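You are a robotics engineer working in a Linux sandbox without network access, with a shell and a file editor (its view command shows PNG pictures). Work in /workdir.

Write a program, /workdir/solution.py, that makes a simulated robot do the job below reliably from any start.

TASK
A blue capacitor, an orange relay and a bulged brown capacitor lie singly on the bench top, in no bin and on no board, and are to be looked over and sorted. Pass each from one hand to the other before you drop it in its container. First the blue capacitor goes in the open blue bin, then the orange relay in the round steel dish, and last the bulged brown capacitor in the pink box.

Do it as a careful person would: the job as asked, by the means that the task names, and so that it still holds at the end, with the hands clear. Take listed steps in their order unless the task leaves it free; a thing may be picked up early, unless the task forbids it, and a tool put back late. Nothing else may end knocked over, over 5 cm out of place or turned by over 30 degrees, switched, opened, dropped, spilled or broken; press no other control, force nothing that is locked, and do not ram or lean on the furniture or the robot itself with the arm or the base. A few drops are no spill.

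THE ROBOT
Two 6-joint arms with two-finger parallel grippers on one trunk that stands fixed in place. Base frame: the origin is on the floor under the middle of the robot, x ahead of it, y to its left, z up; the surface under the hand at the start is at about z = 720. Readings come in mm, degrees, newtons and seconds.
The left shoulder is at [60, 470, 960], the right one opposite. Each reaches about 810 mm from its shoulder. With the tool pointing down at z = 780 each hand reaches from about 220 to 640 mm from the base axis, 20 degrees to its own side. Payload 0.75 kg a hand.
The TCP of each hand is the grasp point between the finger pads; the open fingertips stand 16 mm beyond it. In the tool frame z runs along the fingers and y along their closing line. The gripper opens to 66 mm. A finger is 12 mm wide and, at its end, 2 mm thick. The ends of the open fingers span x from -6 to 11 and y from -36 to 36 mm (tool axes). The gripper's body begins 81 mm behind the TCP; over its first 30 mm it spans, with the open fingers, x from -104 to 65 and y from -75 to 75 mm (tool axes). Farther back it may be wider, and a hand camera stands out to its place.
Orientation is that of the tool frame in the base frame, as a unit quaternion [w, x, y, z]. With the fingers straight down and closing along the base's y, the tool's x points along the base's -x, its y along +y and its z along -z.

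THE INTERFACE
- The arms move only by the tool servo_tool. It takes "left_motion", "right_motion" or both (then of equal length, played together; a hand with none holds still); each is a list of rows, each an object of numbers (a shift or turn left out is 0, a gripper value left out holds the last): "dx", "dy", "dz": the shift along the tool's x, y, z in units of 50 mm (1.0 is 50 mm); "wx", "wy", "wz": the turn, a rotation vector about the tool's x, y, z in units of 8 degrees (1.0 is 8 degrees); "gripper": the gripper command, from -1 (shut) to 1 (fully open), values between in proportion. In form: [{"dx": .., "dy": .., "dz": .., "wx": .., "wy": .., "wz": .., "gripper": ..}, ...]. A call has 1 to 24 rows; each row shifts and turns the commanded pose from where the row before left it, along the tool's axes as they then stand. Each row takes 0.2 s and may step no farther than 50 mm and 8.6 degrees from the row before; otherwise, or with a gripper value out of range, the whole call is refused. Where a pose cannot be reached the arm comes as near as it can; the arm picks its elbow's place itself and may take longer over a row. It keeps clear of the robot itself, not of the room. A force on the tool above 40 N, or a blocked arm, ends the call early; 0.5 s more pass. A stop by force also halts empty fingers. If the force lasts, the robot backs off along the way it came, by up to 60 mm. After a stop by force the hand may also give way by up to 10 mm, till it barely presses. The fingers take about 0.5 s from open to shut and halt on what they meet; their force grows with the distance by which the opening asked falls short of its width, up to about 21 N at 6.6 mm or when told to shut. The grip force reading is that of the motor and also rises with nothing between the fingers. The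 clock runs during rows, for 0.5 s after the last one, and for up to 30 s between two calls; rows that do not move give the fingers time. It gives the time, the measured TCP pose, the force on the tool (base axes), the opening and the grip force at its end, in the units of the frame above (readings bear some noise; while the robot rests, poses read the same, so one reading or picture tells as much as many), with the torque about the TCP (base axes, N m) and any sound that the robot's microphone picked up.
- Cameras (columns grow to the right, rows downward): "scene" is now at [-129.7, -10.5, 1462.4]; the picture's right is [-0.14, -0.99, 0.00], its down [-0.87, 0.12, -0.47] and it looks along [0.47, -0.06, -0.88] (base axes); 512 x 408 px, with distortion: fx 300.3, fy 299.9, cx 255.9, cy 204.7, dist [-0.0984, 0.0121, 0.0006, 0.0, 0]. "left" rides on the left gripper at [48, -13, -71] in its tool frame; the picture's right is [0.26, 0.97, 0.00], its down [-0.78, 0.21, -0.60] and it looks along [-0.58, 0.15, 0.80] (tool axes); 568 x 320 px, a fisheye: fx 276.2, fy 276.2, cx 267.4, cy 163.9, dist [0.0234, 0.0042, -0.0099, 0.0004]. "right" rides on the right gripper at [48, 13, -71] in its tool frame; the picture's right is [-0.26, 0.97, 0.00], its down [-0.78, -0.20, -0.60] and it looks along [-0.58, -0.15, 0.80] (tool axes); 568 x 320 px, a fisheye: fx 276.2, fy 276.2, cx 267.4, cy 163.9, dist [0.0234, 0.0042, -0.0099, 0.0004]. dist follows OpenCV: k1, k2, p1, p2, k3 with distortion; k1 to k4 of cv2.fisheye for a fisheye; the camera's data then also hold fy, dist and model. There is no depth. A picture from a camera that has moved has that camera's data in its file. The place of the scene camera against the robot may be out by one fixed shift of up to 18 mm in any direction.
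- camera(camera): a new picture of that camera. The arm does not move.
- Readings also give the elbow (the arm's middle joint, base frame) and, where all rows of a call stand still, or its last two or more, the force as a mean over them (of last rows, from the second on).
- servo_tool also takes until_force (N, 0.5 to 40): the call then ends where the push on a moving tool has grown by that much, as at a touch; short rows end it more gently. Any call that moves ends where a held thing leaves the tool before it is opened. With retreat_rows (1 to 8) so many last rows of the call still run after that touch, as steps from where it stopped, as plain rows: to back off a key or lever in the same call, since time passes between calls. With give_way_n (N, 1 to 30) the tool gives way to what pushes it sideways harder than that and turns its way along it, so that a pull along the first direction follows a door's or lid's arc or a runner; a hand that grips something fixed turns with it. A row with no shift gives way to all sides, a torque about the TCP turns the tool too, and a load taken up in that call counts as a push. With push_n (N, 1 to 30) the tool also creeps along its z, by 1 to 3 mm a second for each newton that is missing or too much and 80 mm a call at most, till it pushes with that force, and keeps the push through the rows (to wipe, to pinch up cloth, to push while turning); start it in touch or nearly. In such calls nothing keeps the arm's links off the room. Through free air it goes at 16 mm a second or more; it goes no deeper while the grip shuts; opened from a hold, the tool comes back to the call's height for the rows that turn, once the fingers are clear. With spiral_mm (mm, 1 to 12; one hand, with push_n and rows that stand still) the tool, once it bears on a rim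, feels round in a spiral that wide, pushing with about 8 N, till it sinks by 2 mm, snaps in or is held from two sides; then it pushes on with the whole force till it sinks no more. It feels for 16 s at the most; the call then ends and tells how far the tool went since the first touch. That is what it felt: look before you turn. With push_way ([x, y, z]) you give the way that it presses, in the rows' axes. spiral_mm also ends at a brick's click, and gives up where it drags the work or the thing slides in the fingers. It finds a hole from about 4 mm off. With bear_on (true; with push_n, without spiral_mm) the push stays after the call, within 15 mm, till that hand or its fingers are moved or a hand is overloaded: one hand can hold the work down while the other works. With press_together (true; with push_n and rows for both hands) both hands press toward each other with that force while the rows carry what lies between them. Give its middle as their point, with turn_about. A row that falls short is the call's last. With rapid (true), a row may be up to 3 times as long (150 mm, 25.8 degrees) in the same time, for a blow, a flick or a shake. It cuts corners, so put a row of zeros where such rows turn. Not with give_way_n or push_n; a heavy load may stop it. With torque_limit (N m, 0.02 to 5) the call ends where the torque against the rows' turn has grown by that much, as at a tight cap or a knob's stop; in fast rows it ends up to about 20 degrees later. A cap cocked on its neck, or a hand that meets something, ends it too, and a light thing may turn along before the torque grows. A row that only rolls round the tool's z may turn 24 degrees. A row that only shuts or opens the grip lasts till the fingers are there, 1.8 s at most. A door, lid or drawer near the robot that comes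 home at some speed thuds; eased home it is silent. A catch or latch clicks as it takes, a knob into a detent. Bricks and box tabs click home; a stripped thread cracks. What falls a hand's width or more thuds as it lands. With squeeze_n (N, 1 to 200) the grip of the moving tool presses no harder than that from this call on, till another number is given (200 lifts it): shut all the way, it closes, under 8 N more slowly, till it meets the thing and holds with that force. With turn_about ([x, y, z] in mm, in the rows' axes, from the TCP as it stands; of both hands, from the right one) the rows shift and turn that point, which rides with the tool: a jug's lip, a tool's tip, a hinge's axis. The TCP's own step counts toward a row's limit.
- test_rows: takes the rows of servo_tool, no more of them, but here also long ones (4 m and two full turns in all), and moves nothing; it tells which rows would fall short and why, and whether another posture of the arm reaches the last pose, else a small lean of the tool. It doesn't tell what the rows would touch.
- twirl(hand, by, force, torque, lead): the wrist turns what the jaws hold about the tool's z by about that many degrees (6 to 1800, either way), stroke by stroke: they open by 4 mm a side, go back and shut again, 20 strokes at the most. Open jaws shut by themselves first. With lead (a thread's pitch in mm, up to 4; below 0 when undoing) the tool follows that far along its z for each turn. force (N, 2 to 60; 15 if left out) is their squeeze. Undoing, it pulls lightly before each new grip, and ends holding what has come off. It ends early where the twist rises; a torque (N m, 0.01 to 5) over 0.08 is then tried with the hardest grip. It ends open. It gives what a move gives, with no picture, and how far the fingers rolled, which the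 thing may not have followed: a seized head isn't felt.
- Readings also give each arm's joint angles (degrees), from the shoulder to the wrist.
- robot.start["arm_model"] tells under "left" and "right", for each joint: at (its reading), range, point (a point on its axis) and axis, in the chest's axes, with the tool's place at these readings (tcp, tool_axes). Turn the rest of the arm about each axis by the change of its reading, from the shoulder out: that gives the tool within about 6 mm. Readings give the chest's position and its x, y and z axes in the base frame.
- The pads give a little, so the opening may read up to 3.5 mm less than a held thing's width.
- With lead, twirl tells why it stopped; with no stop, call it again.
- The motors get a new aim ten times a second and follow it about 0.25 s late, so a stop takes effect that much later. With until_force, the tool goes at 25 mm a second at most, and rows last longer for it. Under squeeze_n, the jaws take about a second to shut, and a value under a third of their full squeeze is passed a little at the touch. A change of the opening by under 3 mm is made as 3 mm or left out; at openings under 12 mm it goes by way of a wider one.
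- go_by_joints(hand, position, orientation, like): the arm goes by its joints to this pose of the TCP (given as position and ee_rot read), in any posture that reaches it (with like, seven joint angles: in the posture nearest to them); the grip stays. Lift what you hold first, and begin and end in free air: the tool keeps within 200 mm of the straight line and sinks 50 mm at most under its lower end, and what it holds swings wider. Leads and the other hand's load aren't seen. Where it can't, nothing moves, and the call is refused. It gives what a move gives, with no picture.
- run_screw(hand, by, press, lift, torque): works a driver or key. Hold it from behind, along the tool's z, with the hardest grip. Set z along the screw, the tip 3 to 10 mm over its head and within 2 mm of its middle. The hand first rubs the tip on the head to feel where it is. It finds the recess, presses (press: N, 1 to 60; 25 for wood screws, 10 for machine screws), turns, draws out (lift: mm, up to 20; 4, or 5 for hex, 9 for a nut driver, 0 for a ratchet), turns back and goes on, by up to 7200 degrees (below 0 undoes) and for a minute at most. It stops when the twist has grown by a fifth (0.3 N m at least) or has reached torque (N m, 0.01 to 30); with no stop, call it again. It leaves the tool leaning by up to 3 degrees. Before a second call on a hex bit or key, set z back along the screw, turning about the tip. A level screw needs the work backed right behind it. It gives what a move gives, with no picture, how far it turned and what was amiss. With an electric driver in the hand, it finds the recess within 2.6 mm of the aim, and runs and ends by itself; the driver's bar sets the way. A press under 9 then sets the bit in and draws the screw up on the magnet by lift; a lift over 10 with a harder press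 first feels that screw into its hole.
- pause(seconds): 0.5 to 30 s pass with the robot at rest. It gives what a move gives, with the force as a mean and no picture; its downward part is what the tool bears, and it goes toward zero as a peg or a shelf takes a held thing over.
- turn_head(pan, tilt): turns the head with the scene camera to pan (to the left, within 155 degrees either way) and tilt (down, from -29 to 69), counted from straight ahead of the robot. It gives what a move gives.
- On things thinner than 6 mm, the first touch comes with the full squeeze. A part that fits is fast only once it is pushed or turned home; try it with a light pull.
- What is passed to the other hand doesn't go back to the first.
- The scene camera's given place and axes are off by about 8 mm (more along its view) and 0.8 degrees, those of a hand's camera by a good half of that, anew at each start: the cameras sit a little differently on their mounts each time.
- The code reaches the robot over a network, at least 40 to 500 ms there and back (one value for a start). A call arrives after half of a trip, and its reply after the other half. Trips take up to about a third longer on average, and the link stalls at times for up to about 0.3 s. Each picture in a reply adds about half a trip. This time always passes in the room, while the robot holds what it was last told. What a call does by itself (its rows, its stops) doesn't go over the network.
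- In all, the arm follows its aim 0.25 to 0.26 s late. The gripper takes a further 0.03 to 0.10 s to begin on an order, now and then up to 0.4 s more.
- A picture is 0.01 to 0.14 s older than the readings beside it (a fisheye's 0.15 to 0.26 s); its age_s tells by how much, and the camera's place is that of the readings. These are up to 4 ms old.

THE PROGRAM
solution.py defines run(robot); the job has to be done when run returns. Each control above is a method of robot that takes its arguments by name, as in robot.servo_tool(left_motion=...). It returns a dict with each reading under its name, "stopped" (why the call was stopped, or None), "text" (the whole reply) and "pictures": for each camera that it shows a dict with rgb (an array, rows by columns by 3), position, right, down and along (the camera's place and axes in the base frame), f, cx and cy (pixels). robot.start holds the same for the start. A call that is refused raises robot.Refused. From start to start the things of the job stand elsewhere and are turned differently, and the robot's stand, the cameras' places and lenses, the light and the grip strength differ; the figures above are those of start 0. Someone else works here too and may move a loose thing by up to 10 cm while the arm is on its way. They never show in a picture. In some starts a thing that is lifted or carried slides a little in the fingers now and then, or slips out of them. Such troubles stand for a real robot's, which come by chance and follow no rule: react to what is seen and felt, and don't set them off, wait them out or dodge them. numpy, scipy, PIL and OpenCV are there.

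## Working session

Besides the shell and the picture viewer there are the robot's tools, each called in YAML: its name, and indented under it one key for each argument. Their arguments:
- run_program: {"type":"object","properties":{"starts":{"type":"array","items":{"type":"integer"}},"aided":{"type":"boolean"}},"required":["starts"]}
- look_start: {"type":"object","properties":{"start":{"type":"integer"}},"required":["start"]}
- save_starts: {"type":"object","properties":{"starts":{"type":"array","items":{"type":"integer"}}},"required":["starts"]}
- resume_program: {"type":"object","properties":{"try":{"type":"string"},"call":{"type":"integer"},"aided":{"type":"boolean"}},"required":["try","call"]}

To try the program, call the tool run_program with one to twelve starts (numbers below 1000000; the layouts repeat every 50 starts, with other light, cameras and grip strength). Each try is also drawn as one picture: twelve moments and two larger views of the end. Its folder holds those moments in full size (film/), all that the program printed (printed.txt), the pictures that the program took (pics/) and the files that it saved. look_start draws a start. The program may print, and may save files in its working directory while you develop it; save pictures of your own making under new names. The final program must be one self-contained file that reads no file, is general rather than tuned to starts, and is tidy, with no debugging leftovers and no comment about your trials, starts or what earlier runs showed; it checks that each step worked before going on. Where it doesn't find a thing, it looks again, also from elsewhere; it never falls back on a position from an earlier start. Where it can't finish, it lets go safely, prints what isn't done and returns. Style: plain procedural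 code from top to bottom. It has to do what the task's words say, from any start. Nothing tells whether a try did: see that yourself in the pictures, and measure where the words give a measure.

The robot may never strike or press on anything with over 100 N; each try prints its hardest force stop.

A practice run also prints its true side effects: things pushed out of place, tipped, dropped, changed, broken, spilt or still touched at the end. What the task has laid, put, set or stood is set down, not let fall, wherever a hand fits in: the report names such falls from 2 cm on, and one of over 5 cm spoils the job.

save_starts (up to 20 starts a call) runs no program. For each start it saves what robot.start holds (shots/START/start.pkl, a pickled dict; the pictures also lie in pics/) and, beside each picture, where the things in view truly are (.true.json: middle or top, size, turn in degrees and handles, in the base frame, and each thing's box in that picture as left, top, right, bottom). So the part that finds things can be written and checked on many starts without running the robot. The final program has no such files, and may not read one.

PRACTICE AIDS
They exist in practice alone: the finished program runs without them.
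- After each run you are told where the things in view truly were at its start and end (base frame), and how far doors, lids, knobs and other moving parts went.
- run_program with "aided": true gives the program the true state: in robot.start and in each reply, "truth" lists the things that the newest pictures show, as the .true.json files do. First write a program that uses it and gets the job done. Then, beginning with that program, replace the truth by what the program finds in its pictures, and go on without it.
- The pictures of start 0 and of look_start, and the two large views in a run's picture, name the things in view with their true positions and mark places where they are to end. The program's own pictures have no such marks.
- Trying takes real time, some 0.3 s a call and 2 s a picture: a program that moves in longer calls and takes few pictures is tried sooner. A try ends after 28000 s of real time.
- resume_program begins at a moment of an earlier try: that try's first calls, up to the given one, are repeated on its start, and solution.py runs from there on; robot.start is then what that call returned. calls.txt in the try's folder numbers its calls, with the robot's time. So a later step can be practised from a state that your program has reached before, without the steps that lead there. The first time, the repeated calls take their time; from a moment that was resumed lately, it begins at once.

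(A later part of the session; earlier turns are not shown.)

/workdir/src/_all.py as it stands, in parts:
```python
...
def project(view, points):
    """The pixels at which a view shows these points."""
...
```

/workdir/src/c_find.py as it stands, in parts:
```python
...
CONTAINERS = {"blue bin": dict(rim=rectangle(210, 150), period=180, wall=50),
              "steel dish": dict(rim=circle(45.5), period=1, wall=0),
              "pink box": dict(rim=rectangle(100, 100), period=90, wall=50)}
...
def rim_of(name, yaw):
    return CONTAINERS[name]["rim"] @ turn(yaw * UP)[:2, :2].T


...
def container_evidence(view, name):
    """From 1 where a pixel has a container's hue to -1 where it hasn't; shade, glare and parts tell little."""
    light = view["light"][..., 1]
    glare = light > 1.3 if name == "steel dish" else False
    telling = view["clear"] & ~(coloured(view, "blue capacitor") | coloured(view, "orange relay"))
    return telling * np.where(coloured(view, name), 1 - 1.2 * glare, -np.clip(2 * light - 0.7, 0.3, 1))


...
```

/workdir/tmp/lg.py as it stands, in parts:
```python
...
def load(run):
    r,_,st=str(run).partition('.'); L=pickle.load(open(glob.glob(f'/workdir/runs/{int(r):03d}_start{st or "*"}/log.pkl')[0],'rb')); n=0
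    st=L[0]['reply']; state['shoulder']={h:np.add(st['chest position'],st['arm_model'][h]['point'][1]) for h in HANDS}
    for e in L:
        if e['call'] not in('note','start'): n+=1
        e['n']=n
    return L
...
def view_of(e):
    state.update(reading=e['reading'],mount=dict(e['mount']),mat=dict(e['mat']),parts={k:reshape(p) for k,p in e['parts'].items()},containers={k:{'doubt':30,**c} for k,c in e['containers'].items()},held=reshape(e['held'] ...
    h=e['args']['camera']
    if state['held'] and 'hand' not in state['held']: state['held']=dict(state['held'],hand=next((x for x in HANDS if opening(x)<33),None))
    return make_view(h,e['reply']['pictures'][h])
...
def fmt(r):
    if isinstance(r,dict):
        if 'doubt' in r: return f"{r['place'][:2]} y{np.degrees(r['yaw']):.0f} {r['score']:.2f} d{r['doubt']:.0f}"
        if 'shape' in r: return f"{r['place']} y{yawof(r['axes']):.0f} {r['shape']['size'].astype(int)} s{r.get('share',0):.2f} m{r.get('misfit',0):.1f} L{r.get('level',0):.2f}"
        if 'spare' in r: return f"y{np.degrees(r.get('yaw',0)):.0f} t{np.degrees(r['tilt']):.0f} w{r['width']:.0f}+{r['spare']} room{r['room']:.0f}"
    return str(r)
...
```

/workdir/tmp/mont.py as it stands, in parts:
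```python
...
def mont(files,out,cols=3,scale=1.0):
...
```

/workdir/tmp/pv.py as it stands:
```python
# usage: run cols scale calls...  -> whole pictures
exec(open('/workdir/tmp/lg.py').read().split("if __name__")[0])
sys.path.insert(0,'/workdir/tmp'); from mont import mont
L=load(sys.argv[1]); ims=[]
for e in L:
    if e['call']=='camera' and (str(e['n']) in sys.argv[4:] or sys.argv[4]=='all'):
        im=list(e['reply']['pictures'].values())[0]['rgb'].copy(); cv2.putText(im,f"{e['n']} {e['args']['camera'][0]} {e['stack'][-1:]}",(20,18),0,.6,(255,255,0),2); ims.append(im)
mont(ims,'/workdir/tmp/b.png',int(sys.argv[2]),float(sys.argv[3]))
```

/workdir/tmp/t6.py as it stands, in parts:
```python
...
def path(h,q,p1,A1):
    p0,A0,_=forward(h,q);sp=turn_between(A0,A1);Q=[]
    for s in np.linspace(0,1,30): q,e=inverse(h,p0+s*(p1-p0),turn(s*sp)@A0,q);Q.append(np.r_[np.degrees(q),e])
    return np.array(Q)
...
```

run_program:
  starts: [68,70,50,51,52,53,54,55,56,57,58,59]

```text
start 68: the program ran to its end; ended at 274 s after 148 calls; force stops 0; side effects: none; picture: runs/022_start68/film.png
truly, at the start (base frame, mm): blue capacitor middle [326.0, -60.0, 729.0], turned -90.0 degrees; blue parts bin middle [348.0, 213.0, 745.0], turned 62.0 degrees; orange relay middle [370.0, -6.0, 727.0], turned -60.0 degrees; steel dish middle [479.0, -6.0, 745.0], turned 179.0 degrees; bulged brown capacitor middle [306.0, 50.0, 729.0], turned -90.0 degrees; pink antistatic box middle [328.0, -195.0, 745.0], turned 84.0 degrees; parts scale tare button middle [554.0, 235.0, 739.0], slid to -0.0 (shut 0.0, open 2.0); flux remover spray button middle [670.0, 135.0, 862.0], slid to -0.0 (shut 0.0, open 3.0); board brush middle [560.0, 130.0, 736.0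], turned 0.0 degrees; sponge middle [580.0, -210.0, 736.0]; flux remover can middle [670.0, 135.0, 785.0], turned -90.0 degrees; parts scale middle [640.0, 290.0, 729.0], turned -90.0 degrees; job card middle [590.0, -30.0, 720.0], turned -93.0 degrees; blue ink pad middle [690.0, -85.0, 726.0], turned -90.0 degrees; tub lid middle [750.0, -210.0, 776.0], turned -90.0 degrees; green start button middle [697.0, 440.0, 752.0], slid to -0.0 (shut 0.0, open 3.0)
truly, at the end (base frame, mm): blue capacitor middle [342.0, 216.0, 733.0], turned 139.0 degrees; blue parts bin middle [348.0, 213.0, 745.0], turned 62.0 degrees; orange relay middle [479.0, -5.0, 731.0], turned -131.0 degrees; steel dish middle [472.0, -12.0, 745.0], turned 180.0 degrees; bulged brown capacitor middle [323.0, -199.0, 733.0], turned 45.0 degrees; pink antistatic box middle [328.0, -195.0, 745.0], turned 84.0 degrees; blue wiping cloth middle [482.0, -592.0, 801.0], its own corners [[359.0, -466.0, 801.0], [355.0, -705.0, 802.0], [596.0, -712.0, 801.0], [601.0, -473.0, 801.0]], 100% lying open; sponge middle [580.0, -210.0, 736.0]; top cabinet drawer middle [474.0, -590.0, 670.0], slid to 0.0 (shut 0.0, open 420.0); parts scale middle [640.0, 290.0, 729.0], turned -90.0 degrees; board brush middle [560.0, 130.0, 736.0], turned 0.0 degrees; red control board middle [575.0, 610.0, 727.0], turned -90.0 degrees; flux remover spray button middle [670.0, 135.0, 862.0], slid to -0.0 (shut 0.0, open 3.0)
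truly, parts that move: parts scale tare button slides from 0 (shut) to 2 (open) mm: -0 at the start, -0 to -0 on the way, -0 at the end; flux remover spray button slides from 0 (shut) to 3 (open) mm: -0 at the start, -0 to -0 on the way, -0 at the end; green start button slides from 0 (shut) to 3 (open) mm: -0 at the start, -0 to -0 on the way, -0 at the end; top cabinet drawer slides from 0 (shut) to 420 (open) mm: 0 at the start, 0 to 0 on the way, 0 at the end; label printer switch turns from 0 (shut) to 60 (open) degrees: 0 at the start, 0 to 0 on the way, 0 at the end; print button slides from 0 (shut) to 3 (open) mm: -0 at the start, -0 to -0 on the way, -0 at the end
The blue capacitor is in the blue bin.
The orange relay is in the steel dish.
The brown capacitor is in the pink box.
calls 148 t 273.8

start 70: the program ran to its end; ended at 239 s after 145 calls; force stops 0; side effects: none; picture: runs/022_start70/film.png
truly, at the start (base frame, mm): blue capacitor middle [326.0, -60.0, 729.0], turned -90.0 degrees; blue parts bin middle [323.0, 196.0, 745.0], turned 0.0 degrees; orange relay middle [370.0, -6.0, 727.0], turned -60.0 degrees; steel dish middle [477.0, -7.0, 745.0], turned -34.0 degrees; bulged brown capacitor middle [306.0, 50.0, 729.0], turned -90.0 degrees; pink antistatic box middle [345.0, -159.0, 745.0], turned 112.0 degrees; board brush middle [560.0, 130.0, 736.0], turned 0.0 degrees; parts scale tare button middle [554.0, 235.0, 739.0], slid to -0.0 (shut 0.0, open 2.0); flux remover spray button middle [670.0, 135.0, 862.0], slid to -0.0 (shut 0.0, open 3.0); sponge middle [580.0, -210.0, 736.0]; flux remover can middle [670.0, 135.0, 785.0], turned -90.0 degrees; job card middle [590.0, -30.0, 720.0], turned -93.0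 degrees; parts scale middle [640.0, 290.0, 729.0], turned -90.0 degrees
truly, at the end (base frame, mm): blue capacitor middle [311.0, 189.0, 733.0], turned -140.0 degrees; blue parts bin middle [322.0, 197.0, 745.0], turned 0.0 degrees; orange relay middle [481.0, -7.0, 731.0], turned -146.0 degrees; steel dish middle [478.0, -10.0, 745.0], turned -36.0 degrees; bulged brown capacitor middle [410.0, -185.0, 733.0], turned 37.0 degrees; pink antistatic box middle [411.0, -178.0, 745.0], turned 113.0 degrees; blue wiping cloth middle [482.0, -592.0, 801.0], its own corners [[360.0, -466.0, 801.0], [355.0, -705.0, 802.0], [597.0, -712.0, 801.0], [601.0, -473.0, 801.0]], 100% lying open; parts scale tare button middle [554.0, 235.0, 739.0], slid to -0.0 (shut 0.0, open 2.0); sponge middle [580.0, -210.0, 736.0]; top cabinet drawer middle [474.0, -590.0, 670.0], slid to 0.0 (shut 0.0, open 420.0); parts scale middle [640.0, 290.0, 729.0], turned -90.0 degrees; board brush middle [560.0, 130.0, 736.0], turned 0.0 degrees; red control board middle [575.0, 610.0, 727.0], turned -90.0 degrees; flux remover spray button middle [670.0, 135.0, 862.0], slid to -0.0 (shut 0.0, open 3.0)
truly, parts that move: parts scale tare button slides from 0 (shut) to 2 (open) mm: -0 at the start, -0 to -0 on the way, -0 at the end; flux remover spray button slides from 0 (shut) to 3 (open) mm: -0 at the start, -0 to -0 on the way, -0 at the end; green start button slides from 0 (shut) to 3 (open) mm: -0 at the start, -0 to -0 on the way, -0 at the end; top cabinet drawer slides from 0 (shut) to 420 (open) mm: 0 at the start, 0 to 0 on the way, 0 at the end; label printer switch turns from 0 (shut) to 60 (open) degrees: 0 at the start, 0 to 0 on the way, 0 at the end; print button slides from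 0 (shut) to 3 (open) mm: -0 at the start, -0 to -0 on the way, -0 at the end
The blue capacitor is in the blue bin.
The orange relay is in the steel dish.
The brown capacitor is in the pink box.
calls 145 t 238.9

start 50: the program ran to its end; ended at 240 s after 135 calls; force stops 0; side effects: none; picture: runs/022_start50/film.png
truly, at the start (base frame, mm): blue capacitor middle [326.0, -110.0, 729.0], turned -90.0 degrees; blue parts bin middle [319.0, 159.0, 745.0], turned 80.0 degrees; orange relay middle [370.0, -56.0, 727.0], turned -60.0 degrees; steel dish middle [487.0, -39.0, 745.0], turned 67.0 degrees; bulged brown capacitor middle [306.0, 0.0, 729.0], turned -90.0 degrees; pink antistatic box middle [386.0, -284.0, 745.0], turned -72.0 degrees; board brush middle [560.0, 80.0, 736.0], turned 0.0 degrees; flux remover spray button middle [670.0, 85.0, 862.0], slid to -0.0 (shut 0.0, open 3.0); parts scale tare button middle [554.0, 185.0, 739.0], slid to -0.0 (shut 0.0, open 2.0); flux remover can middle [670.0, 85.0, 785.0], turned -90.0 degrees; job card middle [590.0, -80.0, 720.0], turned -93.0 degrees; sponge middle [580.0, -260.0, 736.0]
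truly, at the end (base frame, mm): blue capacitor middle [313.0, 165.0, 733.0], turned -50.0 degrees; blue parts bin middle [319.0, 159.0, 745.0], turned 80.0 degrees; orange relay middle [493.0, -38.0, 731.0], turned -45.0 degrees; steel dish middle [488.0, -44.0, 745.0], turned 67.0 degrees; bulged brown capacitor middle [394.0, -283.0, 733.0], turned -65.0 degrees; pink antistatic box middle [386.0, -284.0, 745.0], turned -72.0 degrees; blue wiping cloth middle [482.0, -642.0, 801.0], its own corners [[359.0, -516.0, 801.0], [355.0, -755.0, 802.0], [596.0, -762.0, 801.0], [601.0, -523.0, 801.0]], 100% lying open; sponge middle [580.0, -260.0, 736.0]; red control board middle [575.0, 560.0, 727.0], turned -90.0 degrees; parts scale middle [640.0, 240.0, 729.0], turned -90.0 degrees; top cabinet drawer middle [474.0, -640.0, 670.0], slid to 0.0 (shut 0.0, open 420.0); board brush middle [560.0, 80.0, 736.0], turned 0.0 degrees
truly, parts that move: flux remover spray button slides from 0 (shut) to 3 (open) mm: -0 at the start, -0 to -0 on the way, -0 at the end; parts scale tare button slides from 0 (shut) to 2 (open) mm: -0 at the start, -0 to -0 on the way, -0 at the end; green start button slides from 0 (shut) to 3 (open) mm: -0 at the start, -0 to -0 on the way, -0 at the end; top cabinet drawer slides from 0 (shut) to 420 (open) mm: 0 at the start, 0 to 0 on the way, 0 at the end; print button slides from 0 (shut) to 3 (open) mm: -0 at the start, -0 to -0 on the way, -0 at the end; label printer switch turns from 0 (shut) to 60 (open) degrees: 0 at the start, 0 to 0 on the way, 0 at the end
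The blue capacitor is in the blue bin.
The orange relay is in the steel dish.
The brown capacitor is in the pink box.
calls 135 t 240.1

start 51: the program ran to its end; ended at 230 s after 141 calls; force stops 0; side effects: none; picture: runs/022_start51/film.png
truly, at the start (base frame, mm): blue capacitor middle [276.0, -110.0, 729.0], turned -90.0 degrees; blue parts bin middle [311.0, 250.0, 745.0], turned 108.0 degrees; orange relay middle [320.0, -56.0, 727.0], turned -60.0 degrees; steel dish middle [440.0, -15.0, 745.0], turned -97.0 degrees; bulged brown capacitor middle [256.0, 0.0, 729.0], turned -90.0 degrees; pink antistatic box middle [376.0, -170.0, 745.0], turned 105.0 degrees; parts scale tare button middle [504.0, 185.0, 739.0], slid to -0.0 (shut 0.0, open 2.0); flux remover spray button middle [620.0, 85.0, 862.0], slid to -0.0 (shut 0.0, open 3.0); board brush middle [510.0, 80.0, 736.0], turned 0.0 degrees; flux remover can middle [620.0, 85.0, 785.0], turned -90.0 degrees; parts scale middle [590.0, 240.0, 729.0], turned -90.0 degrees; job card middle [540.0, -80.0, 720.0], turned -93.0 degrees; sponge middle [530.0, -260.0, 736.0]; label printer switch middle [700.0, 13.0, 789.0], turned to 0.0 degrees (shut 0.0, open 60.0); green start button middle [647.0, 390.0, 752.0], slid to -0.0 (shut 0.0, open 3.0); print button middle [700.0, -43.0, 784.0], slid to -0.0 (shut 0.0, open 3.0)
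truly, at the end (base frame, mm): blue capacitor middle [307.0, 258.0, 733.0], turned 136.0 degrees; blue parts bin middle [311.0, 250.0, 745.0], turned 108.0 degrees; orange relay middle [441.0, -8.0, 731.0], turned -134.0 degrees; steel dish middle [436.0, -13.0, 745.0], turned -100.0 degrees; bulged brown capacitor middle [371.0, -171.0, 733.0], turned 47.0 degrees; pink antistatic box middle [376.0, -170.0, 745.0], turned 105.0 degrees; sponge middle [530.0, -260.0, 736.0]; blue wiping cloth middle [432.0, -642.0, 801.0], its own corners [[309.0, -516.0, 801.0], [305.0, -755.0, 802.0], [546.0, -762.0, 801.0], [551.0, -523.0, 801.0]], 100% lying open; red control board middle [525.0, 560.0, 727.0], turned -90.0 degrees; parts scale middle [590.0, 240.0, 729.0], turned -90.0 degrees; top cabinet drawer middle [424.0, -640.0, 670.0], slid to 0.0 (shut 0.0, open 420.0); board brush middle [510.0, 80.0, 736.0], turned 0.0 degrees; red bottle cap middle [720.0, -470.0, 943.0], turned -90.0 degrees; board tester switch middle [647.0, 540.0, 757.0], turned to 0.0 degrees (shut 0.0, open 60.0); flux remover spray button middle [620.0, 85.0, 862.0], slid to -0.0 (shut 0.0, open 3.0); cleaner bottle middle [720.0, -470.0, 874.0], turned -90.0 degrees
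truly, parts that move: parts scale tare button slides from 0 (shut) to 2 (open) mm: -0 at the start, -0 to -0 on the way, -0 at the end; flux remover spray button slides from 0 (shut) to 3 (open) mm: -0 at the start, -0 to -0 on the way, -0 at the end; label printer switch turns from 0 (shut) to 60 (open) degrees: 0 at the start, 0 to 0 on the way, 0 at the end; green start button slides from 0 (shut) to 3 (open) mm: -0 at the start, -0 to -0 on the way, -0 at the end; print button slides from 0 (shut) to 3 (open) mm: -0 at the start, -0 to -0 on the way, -0 at the end; top cabinet drawer slides from 0 (shut) to 420 (open) mm: 0 at the start, 0 to 0 on the way, 0 at the end; board tester switch turns from 0 (shut) to 60 (open) degrees: 0 at the start, 0 to 0 on the way, 0 at the end
The blue capacitor is in the blue bin.
The orange relay is in the steel dish.
The brown capacitor is in the pink box.
calls 141 t 229.7

start 52: the program ran to its end; ended at 230 s after 145 calls; force stops 0; side effects: none; picture: runs/022_start52/film.png
truly, at the start (base frame, mm): blue capacitor middle [326.0, -60.0, 729.0], turned -90.0 degrees; blue parts bin middle [359.0, 247.0, 745.0], turned -157.0 degrees; orange relay middle [370.0, -6.0, 727.0], turned -60.0 degrees; steel dish middle [479.0, -13.0, 745.0], turned -38.0 degrees; bulged brown capacitor middle [306.0, 50.0, 729.0], turned -90.0 degrees; pink antistatic box middle [456.0, -237.0, 745.0], turned 97.0 degrees; board brush middle [560.0, 130.0, 736.0], turned 0.0 degrees; parts scale tare button middle [554.0, 235.0, 739.0], slid to -0.0 (shut 0.0, open 2.0); flux remover spray button middle [670.0, 135.0, 862.0], slid to -0.0 (shut 0.0, open 3.0); flux remover can middle [670.0, 135.0, 785.0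], turned -90.0 degrees; job card middle [590.0, -30.0, 720.0], turned -93.0 degrees; parts scale middle [640.0, 290.0, 729.0], turned -90.0 degrees; label printer switch middle [750.0, 63.0, 789.0], turned to 0.0 degrees (shut 0.0, open 60.0); print button middle [750.0, 7.0, 784.0], slid to -0.0 (shut 0.0, open 3.0); blue ink pad middle [690.0, -85.0, 726.0], turned -90.0 degrees
truly, at the end (base frame, mm): blue capacitor middle [352.0, 253.0, 733.0], turned 150.0 degrees; blue parts bin middle [359.0, 247.0, 745.0], turned -157.0 degrees; orange relay middle [480.0, -7.0, 731.0], turned 49.0 degrees; steel dish middle [475.0, -15.0, 745.0], turned -38.0 degrees; bulged brown capacitor middle [455.0, -237.0, 733.0], turned 31.0 degrees; pink antistatic box middle [456.0, -237.0, 745.0], turned 97.0 degrees; blue wiping cloth middle [482.0, -592.0, 801.0], its own corners [[360.0, -466.0, 801.0], [355.0, -705.0, 802.0], [597.0, -712.0, 801.0], [601.0, -473.0, 801.0]], 100% lying open; sponge middle [580.0, -210.0, 736.0]; top cabinet drawer middle [474.0, -590.0, 670.0], slid to 0.0 (shut 0.0, open 420.0); parts scale middle [640.0, 290.0, 729.0], turned -90.0 degrees; board brush middle [560.0, 130.0, 736.0], turned 0.0 degrees; red control board middle [575.0, 610.0, 727.0], turned -90.0 degrees
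truly, parts that move: parts scale tare button slides from 0 (shut) to 2 (open) mm: -0 at the start, -0 to -0 on the way, -0 at the end; flux remover spray button slides from 0 (shut) to 3 (open) mm: -0 at the start, -0 to -0 on the way, -0 at the end; label printer switch turns from 0 (shut) to 60 (open) degrees: 0 at the start, 0 to 0 on the way, 0 at the end; print button slides from 0 (shut) to 3 (open) mm: -0 at the start, -0 to -0 on the way, -0 at the end; top cabinet drawer slides from 0 (shut) to 420 (open) mm: 0 at the start, 0 to 0 on the way, 0 at the end; green start button slides from 0 (shut) to 3 (open) mm: -0 at the start, -0 to -0 on the way, -0 at the end
The blue capacitor is in the blue bin.
The orange relay is in the steel dish.
The brown capacitor is in the pink box.
calls 145 t 229.8

start 53: the program ran to its end; ended at 216 s after 139 calls; force stops 0; side effects: none; picture: runs/022_start53/film.png
truly, at the start (base frame, mm): blue capacitor middle [326.0, -110.0, 729.0], turned -90.0 degrees; blue parts bin middle [341.0, 186.0, 745.0], turned -110.0 degrees; orange relay middle [370.0, -56.0, 727.0], turned -60.0 degrees; steel dish middle [471.0, -65.0, 745.0], turned -6.0 degrees; bulged brown capacitor middle [306.0, 0.0, 729.0], turned -90.0 degrees; pink antistatic box middle [424.0, -191.0, 745.0], turned 178.0 degrees; parts scale tare button middle [554.0, 185.0, 739.0], slid to -0.0 (shut 0.0, open 2.0); board brush middle [560.0, 80.0, 736.0], turned 0.0 degrees; flux remover spray button middle [670.0, 85.0, 862.0], slid to -0.0 (shut 0.0, open 3.0); flux remover can middle [670.0, 85.0, 785.0], turned -90.0 degrees
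truly, at the end (base frame, mm): blue capacitor middle [338.0, 193.0, 733.0], turned -46.0 degrees; blue parts bin middle [341.0, 186.0, 745.0], turned -110.0 degrees; orange relay middle [465.0, -67.0, 731.0], turned -53.0 degrees; steel dish middle [470.0, -65.0, 745.0], turned -6.0 degrees; bulged brown capacitor middle [424.0, -192.0, 733.0], turned 37.0 degrees; pink antistatic box middle [424.0, -191.0, 745.0], turned 178.0 degrees; blue wiping cloth middle [482.0, -642.0, 801.0], its own corners [[360.0, -516.0, 801.0], [355.0, -755.0, 802.0], [597.0, -762.0, 801.0], [601.0, -523.0, 801.0]], 100% lying open; sponge middle [580.0, -260.0, 736.0]; parts scale tare button middle [554.0, 185.0, 739.0], slid to -0.0 (shut 0.0, open 2.0); red control board middle [575.0, 560.0, 727.0], turned -90.0 degrees; parts scale middle [640.0, 240.0, 729.0], turned -90.0 degrees; top cabinet drawer middle [474.0, -640.0, 670.0], slid to 0.0 (shut 0.0, open 420.0); board brush middle [560.0, 80.0, 736.0], turned 0.0 degrees
truly, parts that move: parts scale tare button slides from 0 (shut) to 2 (open) mm: -0 at the start, -0 to -0 on the way, -0 at the end; flux remover spray button slides from 0 (shut) to 3 (open) mm: -0 at the start, -0 to -0 on the way, -0 at the end; green start button slides from 0 (shut) to 3 (open) mm: -0 at the start, -0 to -0 on the way, -0 at the end; top cabinet drawer slides from 0 (shut) to 420 (open) mm: 0 at the start, 0 to 0 on the way, 0 at the end; label printer switch turns from 0 (shut) to 60 (open) degrees: 0 at the start, 0 to 0 on the way, 0 at the end; print button slides from 0 (shut) to 3 (open) mm: -0 at the start, -0 to -0 on the way, -0 at the end
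The blue capacitor is in the blue bin.
The orange relay is in the steel dish.
The brown capacitor is in the pink box.
calls 139 t 216.1

start 54: the program ran to its end; ended at 260 s after 151 calls; force stops 0; side effects: none; picture: runs/022_start54/film.png
truly, at the start (base frame, mm): blue capacitor middle [326.0, -60.0, 729.0], turned -90.0 degrees; blue parts bin middle [324.0, 177.0, 745.0], turned -170.0 degrees; orange relay middle [370.0, -6.0, 727.0], turned -60.0 degrees; steel dish middle [470.0, -30.0, 745.0], turned 28.0 degrees; bulged brown capacitor middle [306.0, 50.0, 729.0], turned -90.0 degrees; pink antistatic box middle [297.0, -168.0, 745.0], turned 91.0 degrees; sponge middle [580.0, -210.0, 736.0]; job card middle [590.0, -30.0, 720.0], turned -93.0 degrees; board brush middle [560.0, 130.0, 736.0], turned 0.0 degrees; parts scale tare button middle [554.0, 235.0, 739.0], slid to -0.0 (shut 0.0, open 2.0); flux remover spray button middle [670.0, 135.0, 862.0], slid to -0.0 (shut 0.0, open 3.0); blue ink pad middle [690.0, -85.0, 726.0], turned -90.0 degrees; tub lid middle [750.0, -210.0, 776.0], turned -90.0 degrees; parts tub middle [750.0, -210.0, 749.0], turned -90.0 degrees; flux remover can middle [670.0, 135.0, 785.0], turned -90.0 degrees
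truly, at the end (base frame, mm): blue capacitor middle [320.0, 176.0, 733.0], turned 40.0 degrees; blue parts bin middle [324.0, 177.0, 745.0], turned -170.0 degrees; orange relay middle [475.0, -26.0, 731.0], turned -129.0 degrees; steel dish middle [470.0, -30.0, 745.0], turned 28.0 degrees; bulged brown capacitor middle [296.0, -166.0, 733.0], turned -34.0 degrees; pink antistatic box middle [297.0, -168.0, 745.0], turned 91.0 degrees; blue wiping cloth middle [482.0, -592.0, 801.0], its own corners [[359.0, -466.0, 801.0], [355.0, -705.0, 802.0], [596.0, -712.0, 801.0], [601.0, -473.0, 801.0]], 100% lying open; sponge middle [580.0, -210.0, 736.0]; top cabinet drawer middle [474.0, -590.0, 670.0], slid to 0.0 (shut 0.0, open 420.0); parts scale middle [640.0, 290.0, 729.0], turned -90.0 degrees; board brush middle [560.0, 130.0, 736.0], turned 0.0 degrees; red control board middle [575.0, 610.0, 727.0], turned -90.0 degrees
truly, parts that move: parts scale tare button slides from 0 (shut) to 2 (open) mm: -0 at the start, -0 to -0 on the way, -0 at the end; flux remover spray button slides from 0 (shut) to 3 (open) mm: -0 at the start, -0 to -0 on the way, -0 at the end; top cabinet drawer slides from 0 (shut) to 420 (open) mm: 0 at the start, 0 to 0 on the way, 0 at the end; label printer switch turns from 0 (shut) to 60 (open) degrees: 0 at the start, 0 to 0 on the way, 0 at the end; print button slides from 0 (shut) to 3 (open) mm: -0 at the start, -0 to -0 on the way, -0 at the end; green start button slides from 0 (shut) to 3 (open) mm: -0 at the start, -0 to -0 on the way, -0 at the end
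F descend ['right', 'blue c'] ['pick'] 20
The blue capacitor is in the blue bin.
The orange relay is in the steel dish.
The brown capacitor is in the pink box.
calls 151 t 260.0

start 55: the program ran to its end; ended at 222 s after 140 calls; force stops 0; side effects: none; picture: runs/022_start55/film.png
truly, at the start (base frame, mm): blue capacitor middle [326.0, -60.0, 729.0], turned -90.0 degrees; blue parts bin middle [333.0, 195.0, 745.0], turned 171.0 degrees; orange relay middle [370.0, -6.0, 727.0], turned -60.0 degrees; steel dish middle [469.0, -50.0, 745.0], turned 122.0 degrees; bulged brown capacitor middle [306.0, 50.0, 729.0], turned -90.0 degrees; pink antistatic box middle [378.0, -207.0, 745.0], turned -10.0 degrees; board brush middle [560.0, 130.0, 736.0], turned 0.0 degrees; flux remover spray button middle [670.0, 135.0, 862.0], slid to -0.0 (shut 0.0, open 3.0); parts scale tare button middle [554.0, 235.0, 739.0], slid to -0.0 (shut 0.0, open 2.0); sponge middle [580.0, -210.0, 736.0]; flux remover can middle [670.0, 135.0, 785.0], turned -90.0 degrees; job card middle [590.0, -30.0, 720.0], turned -93.0 degrees
truly, at the end (base frame, mm): blue capacitor middle [324.0, 205.0, 733.0], turned 121.0 degrees; blue parts bin middle [333.0, 195.0, 745.0], turned 171.0 degrees; orange relay middle [481.0, -45.0, 731.0], turned -131.0 degrees; steel dish middle [473.0, -51.0, 745.0], turned 120.0 degrees; bulged brown capacitor middle [377.0, -213.0, 733.0], turned 46.0 degrees; pink antistatic box middle [378.0, -207.0, 745.0], turned -10.0 degrees; blue wiping cloth middle [482.0, -592.0, 801.0], its own corners [[359.0, -466.0, 801.0], [355.0, -705.0, 802.0], [596.0, -712.0, 801.0], [601.0, -473.0, 801.0]], 100% lying open;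 sponge middle [580.0, -210.0, 736.0]; top cabinet drawer middle [474.0, -590.0, 670.0], slid to 0.0 (shut 0.0, open 420.0); parts scale middle [640.0, 290.0, 729.0], turned -90.0 degrees; board brush middle [560.0, 130.0, 736.0], turned 0.0 degrees; red control board middle [575.0, 610.0, 727.0], turned -90.0 degrees; flux remover spray button middle [670.0, 135.0, 862.0], slid to -0.0 (shut 0.0, open 3.0)
truly, parts that move: flux remover spray button slides from 0 (shut) to 3 (open) mm: -0 at the start, -0 to -0 on the way, -0 at the end; parts scale tare button slides from 0 (shut) to 2 (open) mm: -0 at the start, -0 to -0 on the way, -0 at the end; top cabinet drawer slides from 0 (shut) to 420 (open) mm: 0 at the start, 0 to 0 on the way, 0 at the end; label printer switch turns from 0 (shut) to 60 (open) degrees: 0 at the start, 0 to 0 on the way, 0 at the end; green start button slides from 0 (shut) to 3 (open) mm: -0 at the start, -0 to -0 on the way, -0 at the end; print button slides from 0 (shut) to 3 (open) mm: -0 at the start, -0 to -0 on the way, -0 at the end
The blue capacitor is in the blue bin.
The orange relay is in the steel dish.
The brown capacitor is in the pink box.
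calls 140 t 221.4

start 56: the program ran to its end; ended at 224 s after 150 calls; force stops 0; side effects: none; picture: runs/022_start56/film.png
truly, at the start (base frame, mm): blue capacitor middle [326.0, -110.0, 729.0], turned -90.0 degrees; blue parts bin middle [365.0, 196.0, 745.0], turned 145.0 degrees; orange relay middle [370.0, -56.0, 727.0], turned -60.0 degrees; steel dish middle [479.0, -76.0, 745.0], turned -84.0 degrees; bulged brown capacitor middle [306.0, 0.0, 729.0], turned -90.0 degrees; pink antistatic box middle [398.0, -218.0, 745.0], turned 115.0 degrees; parts scale tare button middle [554.0, 185.0, 739.0], slid to -0.0 (shut 0.0, open 2.0); sponge middle [580.0, -260.0, 736.0]; job card middle [590.0, -80.0, 720.0], turned -93.0 degrees; board brush middle [560.0, 80.0, 736.0], turned 0.0 degrees; flux remover spray button middle [670.0, 85.0, 862.0], slid to -0.0 (shut 0.0, open 3.0); flux remover can middle [670.0, 85.0, 785.0], turned -90.0 degrees; parts scale middle [640.0, 240.0, 729.0], turned -90.0 degrees; blue ink pad middle [690.0, -135.0, 726.0], turned -90.0 degrees
truly, at the end (base frame, mm): blue capacitor middle [334.0, 221.0, 733.0], turned -45.0 degrees; blue parts bin middle [365.0, 196.0, 745.0], turned 145.0 degrees; orange relay middle [479.0, -80.0, 731.0], turned -48.0 degrees; steel dish middle [479.0, -79.0, 745.0], turned -85.0 degrees; bulged brown capacitor middle [386.0, -231.0, 733.0], turned -144.0 degrees; pink antistatic box middle [398.0, -218.0, 745.0], turned 115.0 degrees; blue wiping cloth middle [482.0, -642.0, 801.0], its own corners [[360.0, -516.0, 801.0], [355.0, -755.0, 802.0], [597.0, -762.0, 801.0], [601.0, -523.0, 801.0]], 100% lying open; sponge middle [580.0, -260.0, 736.0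]; parts scale tare button middle [554.0, 185.0, 739.0], slid to -0.0 (shut 0.0, open 2.0); red control board middle [575.0, 560.0, 727.0], turned -90.0 degrees; parts scale middle [640.0, 240.0, 729.0], turned -90.0 degrees; top cabinet drawer middle [474.0, -640.0, 670.0], slid to 0.0 (shut 0.0, open 420.0); board brush middle [560.0, 80.0, 736.0], turned 0.0 degrees
truly, parts that move: parts scale tare button slides from 0 (shut) to 2 (open) mm: -0 at the start, -0 to -0 on the way, -0 at the end; flux remover spray button slides from 0 (shut) to 3 (open) mm: -0 at the start, -0 to -0 on the way, -0 at the end; green start button slides from 0 (shut) to 3 (open) mm: -0 at the start, -0 to -0 on the way, -0 at the end; top cabinet drawer slides from 0 (shut) to 420 (open) mm: 0 at the start, 0 to 0 on the way, 0 at the end; label printer switch turns from 0 (shut) to 60 (open) degrees: 0 at the start, 0 to 0 on the way, 0 at the end; print button slides from 0 (shut) to 3 (open) mm: -0 at the start, -0 to -0 on the way, -0 at the end
The blue capacitor is in the blue bin.
The orange relay is in the steel dish.
The brown capacitor is in the pink box.
calls 150 t 224.1

start 57: the program ran to its end; ended at 240 s after 155 calls; force stops 0; side effects: none; picture: runs/022_start57/film.png
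truly, at the start (base frame, mm): blue capacitor middle [326.0, -60.0, 729.0], turned -90.0 degrees; blue parts bin middle [330.0, 222.0, 745.0], turned 53.0 degrees; orange relay middle [370.0, -6.0, 727.0], turned -60.0 degrees; steel dish middle [498.0, -38.0, 745.0], turned -85.0 degrees; bulged brown capacitor middle [306.0, 50.0, 729.0], turned -90.0 degrees; pink antistatic box middle [411.0, -187.0, 745.0], turned -19.0 degrees; board brush middle [560.0, 130.0, 736.0], turned 0.0 degrees; flux remover spray button middle [670.0, 135.0, 862.0], slid to -0.0 (shut 0.0, open 3.0); parts scale tare button middle [554.0, 235.0, 739.0], slid to -0.0 (shut 0.0, open 2.0); sponge middle [580.0, -210.0, 736.0]; flux remover can middle [670.0, 135.0, 785.0], turned -90.0 degrees; job card middle [590.0, -30.0, 720.0], turned -93.0 degrees
truly, at the end (base frame, mm): blue capacitor middle [333.0, 224.0, 733.0], turned 133.0 degrees; blue parts bin middle [330.0, 222.0, 745.0], turned 53.0 degrees; orange relay middle [494.0, -42.0, 731.0], turned 125.0 degrees; steel dish middle [482.0, -26.0, 745.0], turned -84.0 degrees; bulged brown capacitor middle [409.0, -187.0, 733.0], turned -57.0 degrees; pink antistatic box middle [411.0, -187.0, 745.0], turned -19.0 degrees; blue wiping cloth middle [482.0, -592.0, 801.0], its own corners [[359.0, -466.0, 801.0], [355.0, -705.0, 802.0], [596.0, -712.0, 801.0], [601.0, -473.0, 801.0]], 100% lying open; sponge middle [580.0, -210.0, 736.0]; top cabinet drawer middle [474.0, -590.0, 670.0], slid to 0.0 (shut 0.0, open 420.0); parts scale middle [640.0, 290.0, 729.0], turned -90.0 degrees; board brush middle [560.0, 130.0, 736.0], turned 0.0 degrees; red control board middle [575.0, 610.0, 727.0], turned -90.0 degrees
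truly, parts that move: flux remover spray button slides from 0 (shut) to 3 (open) mm: -0 at the start, -0 to -0 on the way, -0 at the end; parts scale tare button slides from 0 (shut) to 2 (open) mm: -0 at the start, -0 to -0 on the way, -0 at the end; green start button slides from 0 (shut) to 3 (open) mm: -0 at the start, -0 to -0 on the way, -0 at the end; top cabinet drawer slides from 0 (shut) to 420 (open) mm: 0 at the start, 0 to 0 on the way, 0 at the end; label printer switch turns from 0 (shut) to 60 (open) degrees: 0 at the start, 0 to 0 on the way, 0 at the end; print button slides from 0 (shut) to 3 (open) mm: -0 at the start, -0 to -0 on the way, -0 at the end; label printer lid turns from 0 (shut) to 100 (open) degrees: -0 at the start, -0 to -0 on the way, -0 at the end
The blue capacitor is in the blue bin.
The orange relay is in the steel dish.
The brown capacitor is in the pink box.
calls 155 t 240.0

start 58: the program ran to its end; ended at 226 s after 134 calls; force stops 0; side effects: none; picture: runs/022_start58/film.png
truly, at the start (base frame, mm): blue capacitor middle [276.0, -60.0, 729.0], turned -90.0 degrees; blue parts bin middle [319.0, 295.0, 745.0], turned 72.0 degrees; orange relay middle [320.0, -6.0, 727.0], turned -60.0 degrees; steel dish middle [415.0, 8.0, 745.0], turned 18.0 degrees; bulged brown capacitor middle [256.0, 50.0, 729.0], turned -90.0 degrees; pink antistatic box middle [318.0, -226.0, 745.0], turned -16.0 degrees; flux remover spray button middle [620.0, 135.0, 862.0], slid to -0.0 (shut 0.0, open 3.0); parts scale tare button middle [504.0, 235.0, 739.0], slid to -0.0 (shut 0.0, open 2.0); board brush middle [510.0, 130.0, 736.0], turned 0.0 degrees; sponge middle [530.0, -210.0, 736.0]; flux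 remover can middle [620.0, 135.0, 785.0], turned -90.0 degrees; parts scale middle [590.0, 290.0, 729.0], turned -90.0 degrees; job card middle [540.0, -30.0, 720.0], turned -93.0 degrees; blue ink pad middle [640.0, -85.0, 726.0], turned -90.0 degrees; label printer switch middle [700.0, 63.0, 789.0], turned to 0.0 degrees (shut 0.0, open 60.0); tub lid middle [700.0, -210.0, 776.0], turned -90.0 degrees
truly, at the end (base frame, mm): blue capacitor middle [315.0, 301.0, 733.0], turned 144.0 degrees; blue parts bin middle [319.0, 295.0, 745.0], turned 72.0 degrees; orange relay middle [416.0, 7.0, 731.0], turned 115.0 degrees; steel dish middle [415.0, 8.0, 745.0], turned 18.0 degrees; bulged brown capacitor middle [305.0, -229.0, 733.0], turned 48.0 degrees; pink antistatic box middle [313.0, -224.0, 745.0], turned -18.0 degrees; blue wiping cloth middle [432.0, -592.0, 801.0], its own corners [[309.0, -466.0, 801.0], [305.0, -705.0, 802.0], [546.0, -712.0, 801.0], [551.0, -473.0, 801.0]], 100% lying open; sponge middle [530.0, -210.0, 736.0]; parts scale middle [590.0, 290.0, 729.0], turned -90.0 degrees; top cabinet drawer middle [424.0, -590.0, 670.0], slid to 0.0 (shut 0.0, open 420.0); board brush middle [510.0, 130.0, 736.0], turned 0.0 degrees; red control board middle [525.0, 610.0, 727.0], turned -90.0 degrees; red bottle cap middle [720.0, -420.0, 943.0], turned -90.0 degrees; cleaner bottle middle [720.0, -420.0, 874.0], turned -90.0 degrees; flux remover can middle [620.0, 135.0, 785.0], turned -90.0 degrees
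truly, parts that move: flux remover spray button slides from 0 (shut) to 3 (open) mm: -0 at the start, -0 to -0 on the way, -0 at the end; parts scale tare button slides from 0 (shut) to 2 (open) mm: -0 at the start, -0 to -0 on the way, -0 at the end; label printer switch turns from 0 (shut) to 60 (open) degrees: 0 at the start, 0 to 0 on the way, 0 at the end; green start button slides from 0 (shut) to 3 (open) mm: -0 at the start, -0 to -0 on the way, -0 at the end; top cabinet drawer slides from 0 (shut) to 420 (open) mm: 0 at the start, 0 to 0 on the way, 0 at the end; print button slides from 0 (shut) to 3 (open) mm: -0 at the start, -0 to -0 on the way, -0 at the end
The blue capacitor is in the blue bin.
The orange relay is in the steel dish.
The brown capacitor is in the pink box.
calls 134 t 225.8

start 59: the program ran to its end; ended at 265 s after 144 calls; force stops 0; side effects: none; picture: runs/022_start59/film.png
truly, at the start (base frame, mm): blue capacitor middle [276.0, -110.0, 729.0], turned -90.0 degrees; blue parts bin middle [312.0, 158.0, 745.0], turned 120.0 degrees; orange relay middle [320.0, -56.0, 727.0], turned -60.0 degrees; steel dish middle [410.0, -53.0, 745.0], turned 88.0 degrees; bulged brown capacitor middle [256.0, 0.0, 729.0], turned -90.0 degrees; pink antistatic box middle [360.0, -265.0, 745.0], turned 91.0 degrees; sponge middle [530.0, -260.0, 736.0]; job card middle [540.0, -80.0, 720.0], turned -93.0 degrees; tub lid middle [700.0, -260.0, 776.0], turned -90.0 degrees; blue ink pad middle [640.0, -135.0, 726.0], turned -90.0 degrees; parts tub middle [700.0, -260.0, 749.0], turned -90.0 degrees; flux remover spray button middle [620.0, 85.0, 862.0], slid to -0.0 (shut 0.0, open 3.0); red bottle cap middle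 [720.0, -470.0, 943.0], turned -90.0 degrees; board brush middle [510.0, 80.0, 736.0], turned 0.0 degrees; print button middle [700.0, -43.0, 784.0], slid to -0.0 (shut 0.0, open 3.0); parts scale tare button middle [504.0, 185.0, 739.0], slid to -0.0 (shut 0.0, open 2.0)
truly, at the end (base frame, mm): blue capacitor middle [306.0, 179.0, 733.0], turned 134.0 degrees; blue parts bin middle [312.0, 158.0, 745.0], turned 120.0 degrees; orange relay middle [411.0, -47.0, 731.0], turned 53.0 degrees; steel dish middle [408.0, -51.0, 745.0], turned 89.0 degrees; bulged brown capacitor middle [352.0, -263.0, 733.0], turned -43.0 degrees; pink antistatic box middle [356.0, -267.0, 745.0], turned 91.0 degrees; sponge middle [530.0, -260.0, 736.0]; blue wiping cloth middle [432.0, -642.0, 801.0], its own corners [[310.0, -516.0, 801.0], [305.0, -755.0, 802.0], [547.0, -762.0, 801.0], [551.0, -523.0, 801.0]], 100% lying open; red control board middle [525.0, 560.0, 727.0], turned -90.0 degrees; parts scale middle [590.0, 240.0, 729.0], turned -90.0 degrees; top cabinet drawer middle [424.0, -640.0, 670.0], slid to 0.0 (shut 0.0, open 420.0); board brush middle [510.0, 80.0, 736.0], turned 0.0 degrees; red bottle cap middle [720.0, -470.0, 943.0], turned -90.0 degrees; flux remover spray button middle [620.0, 85.0, 862.0], slid to -0.0 (shut 0.0, open 3.0); cleaner bottle middle [720.0, -470.0, 874.0], turned -90.0 degrees; board tester switch middle [647.0, 540.0, 757.0], turned to 0.0 degrees (shut 0.0, open 60.0)
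truly, parts that move: flux remover spray button slides from 0 (shut) to 3 (open) mm: -0 at the start, -0 to -0 on the way, -0 at the end; print button slides from 0 (shut) to 3 (open) mm: -0 at the start, -0 to -0 on the way, -0 at the end; parts scale tare button slides from 0 (shut) to 2 (open) mm: -0 at the start, -0 to -0 on the way, -0 at the end; top cabinet drawer slides from 0 (shut) to 420 (open) mm: 0 at the start, 0 to 0 on the way, 0 at the end; label printer switch turns from 0 (shut) to 60 (open) degrees: 0 at the start, 0 to 0 on the way, 0 at the end; green start button slides from 0 (shut) to 3 (open) mm: -0 at the start, -0 to -0 on the way, -0 at the end; board tester switch turns from 0 (shut) to 60 (open) degrees: 0 at the start, 0 to 0 on the way, 0 at the end
The blue capacitor is in the blue bin.
The orange relay is in the steel dish.
The brown capacitor is in the pink box.
calls 144 t 264.4
```

```bash
cd /workdir; python tmp/lg.py 22.57 88 116 "steel dish" | cut -c1-150; cat > tmp/slips.py <<'EOF'
exec(open('/workdir/tmp/lg.py').read().split("if __name__")[0])
for d in sorted(glob.glob('/workdir/runs/*_start*/printed.txt')):
    t=open(d).read()
    if 'left the tool' in t or 'held thing' in t: print(d,[l for l in t.split('\n') if 'held' in l][:3])
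EOF
python tmp/slips.py
```

```text
88 look left ['reach_in']
      find_held ['orange relay'] [338.3 -20.4 873. ] y-166 [24 29 15] s1.00 m0.4 L0.00
89 l 3 [337.8  26.5 874.9] o66.1 [-7  8  7] ['reach_in', 'settle'] 
90 look left ['reach_in']
      find_held ['orange relay'] [335.9 -21.1 874.5] y-11 [24 29 15] s1.00 m0.3 L0.00
91 l 2 [336.9  -0.1 874.1] o66.1 [-9  9  6] ['reach_in', 'settle'] 
92 look left ['reach_in']
      find_held ['orange relay'] [336.6 -21.  874.3] y-163 [24 29 15] s1.00 m0.3 L0.00
93 l 4 [336.2 -31.5 870.3] o66.1 [-9 10  6] ['reach_in', 'settle'] 
94 l 3 [337.8 -31.7 871.7] o66.1 [-3  2 -8] ['reach_in', 'settle'] 
      reach_in ['left', 'orange relay'] [336.6 -21.  874.3] y-163 [24 29 15] s1.00 m0.3 L0.00
95 l grip [337.5 -31.5 871.7] o25.5 [-5  4 -1] ['sort_part', 'hand_over'] 
96 r grip [337.5 -18.1 872.8] o66.1 [-3 -3  4] ['sort_part', 'hand_over'] 
97 r 4 [336.9 -97.3 889.8] o66.1 [ 9  6 -9] ['sort_part', 'hand_over'] 
      hand_over ['right', 'orange relay'] True
98 r 17 [ 297.5 -368.9  935. ] o66.1 [12  3  3] ['locate', 'park'] 
99 r 1 [ 298.9 -369.7  935.5] o66.1 [-5  0 -7] ['locate', 'park'] 
100 l 22 [533.2  87.6 868.1] o23.0 [ 27 -21  -1] ['put_in', 'locate'] 
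101 look left ['locate']
      find_container ['steel dish'] [506.  -45.9] y0 0.70 d19
      locate ['steel dish'] True
102 l 5 [481.6 -18.8 825.1] o23.0 [ 8 -8  2] ['sort_part', 'put_in'] 
103 l 3 [496.4 -36.1 796.3] o23.0 [-18  21   3] ['sort_part', 'put_in'] 
104 look left ['put_in']
      find_container ['steel dish'] [496.  -37.9] y0 0.46 d17
105 l 2 [486.7 -27.9 786.9] o23.0 [ 3 -3  3] ['put_in', 'settle'] 
106 l 7 [504.2 -46.5 739.4] o23.0 [-19  22   6] ['release', 'lower'] 
      lower ['left'] True
107 l grip [504.6 -46.5 739.4] o30.8 [ 3 -2  4] ['put_in', 'release'] 
108 l 7 [472.2  -8.2 814. ] o31.1 [ 19 -21  -5] ['put_in', 'release'] 
109 l grip [471.8  -8.7 814.2] o66.1 [ 18 -21  -5] ['put_in', 'release'] 
      release ['left', 'orange relay'] True
      put_in ['left', 'orange relay', 'steel dish'] True
110 l 3 [473.3 -10.8 860.2] o66.1 [-21  25  -3] ['sort_part', 'search'] 
111 look left ['search']
      find_container ['steel dish'] [482.  -26.9] y0 0.46 d21
      search ['orange relay'] True
      sort_part ['orange relay', 'steel dish'] True
      choose_grasp ['left', 'brown capacitor'] y-83 t0 w28+18 room18
112 l 7 [304.5  70.4 823. ] o66.1 [ 11 -18  -3] ['pick', 'hover'] 
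113 l 3 [305.3  69.4 804. ] o66.1 [ 3 -4  6] ['pick', 'hover'] 
114 look left ['hover']
      choose_grasp ['left', 'brown capacitor'] y270 t0 w28+18 room22
      hover ['left', 'brown capacitor'] y270 t0 w28+18 room22
115 l grip [305.3  69.5 802.7] o45.9 [ 2 -3  6] ['sort_part', 'pick'] 
116 l 4 [306.6  59.4 771.4] o45.9 [-8 14  4] ['descend', 'settle'] 
/workdir/runs/014_start7/printed.txt ["STOP 134 ['sort_part', 'hand_over'] stopped in row 1 (right hand): the held thing left the tool; the comma"]
```

```bash
cd /workdir; python tmp/lg.py 22.57 1 72 "steel dish" | grep -B1 "steel dish" | cut -c1-150; python tmp/pv.py 22.57 2 1.0 6 8 12 14
```

```text
12 look right []
      find_container ['steel dish'] [480.  -4.] y0 0.36 d46
--
14 look right []
      find_container ['steel dish'] [478. -12.] y0 0.35 d44
--
45 look left ['locate']
      find_container ['steel dish'] [542.   58.7] y0 0.45 d30
--
60 look left ['search']
      find_container ['steel dish'] [518.  -23.7] y0 0.65 d34
--
62 look left ['search']
      find_container ['steel dish'] [552.   70.5] y0 0.53 d41
```

View /workdir/tmp/b.png

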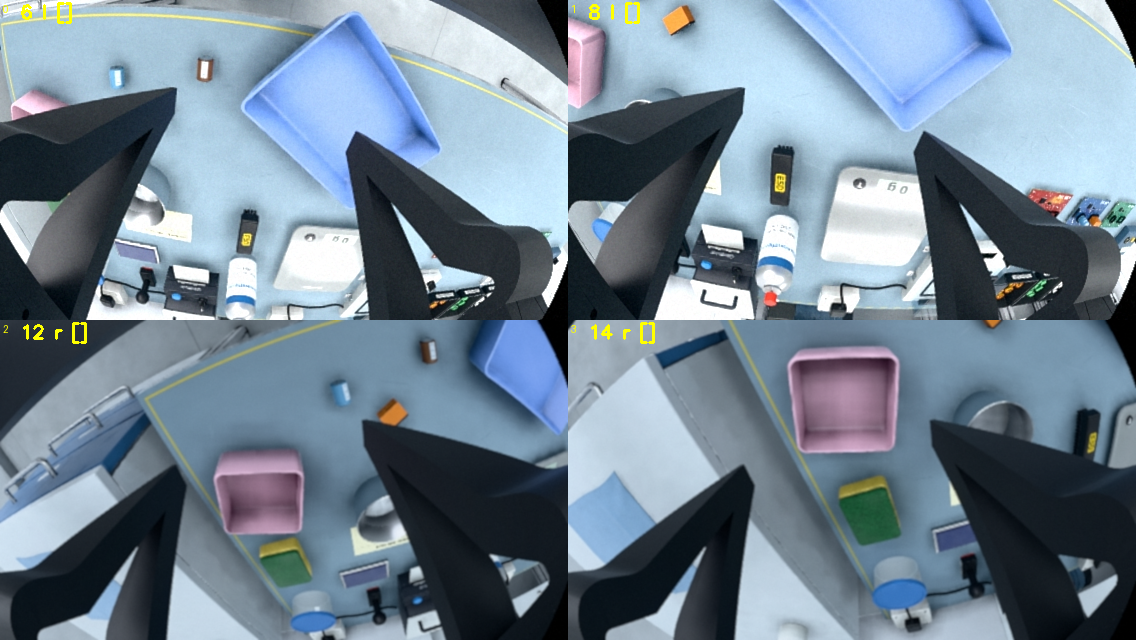

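```bash
cd /workdir; cat > tmp/cs.py <<'EOF'
# usage: run name calls... -> pictures with the sight drawn
exec(open('/workdir/tmp/lg.py').read().split("if __name__")[0])
sys.path.insert(0,'/workdir/tmp'); from mont import mont
L=load(sys.argv[1]); ims=[]; name=[n for n in CONTAINERS if sys.argv[2] in n][0]
for i,e in enumerate(L):
    if e['call']=='camera' and str(e['n']) in sys.argv[3:]:
        v=view_of(e); im=v['rgb'].copy()
        ev=container_evidence(v,name); im[ev>0.5]=im[ev>0.5]//2+np.array([0,120,0],np.uint8)
        s=next((x['result'] for x in L[i:] if x['n']==e['n'] and x['call']=='note' and x['name']=='find_container' and x['args'][0]==name),None)
        if s:
            r=rim_of(name,s['yaw']); cv2.polylines(im,[project(v,s['place']+np.c_[r,0*r[:,0]]).astype(np.int32)],True,(255,0,0),1)
        cv2.putText(im,f"{e['n']} {fmt(s)}",(20,18),0,.6,(255,255,0),2); ims.append(im)
mont(ims,'/workdir/tmp/b.png',2,1.0)
EOF
python tmp/cs.py 22.57 dish 45 60 62 101
```

```text
(no output)
```

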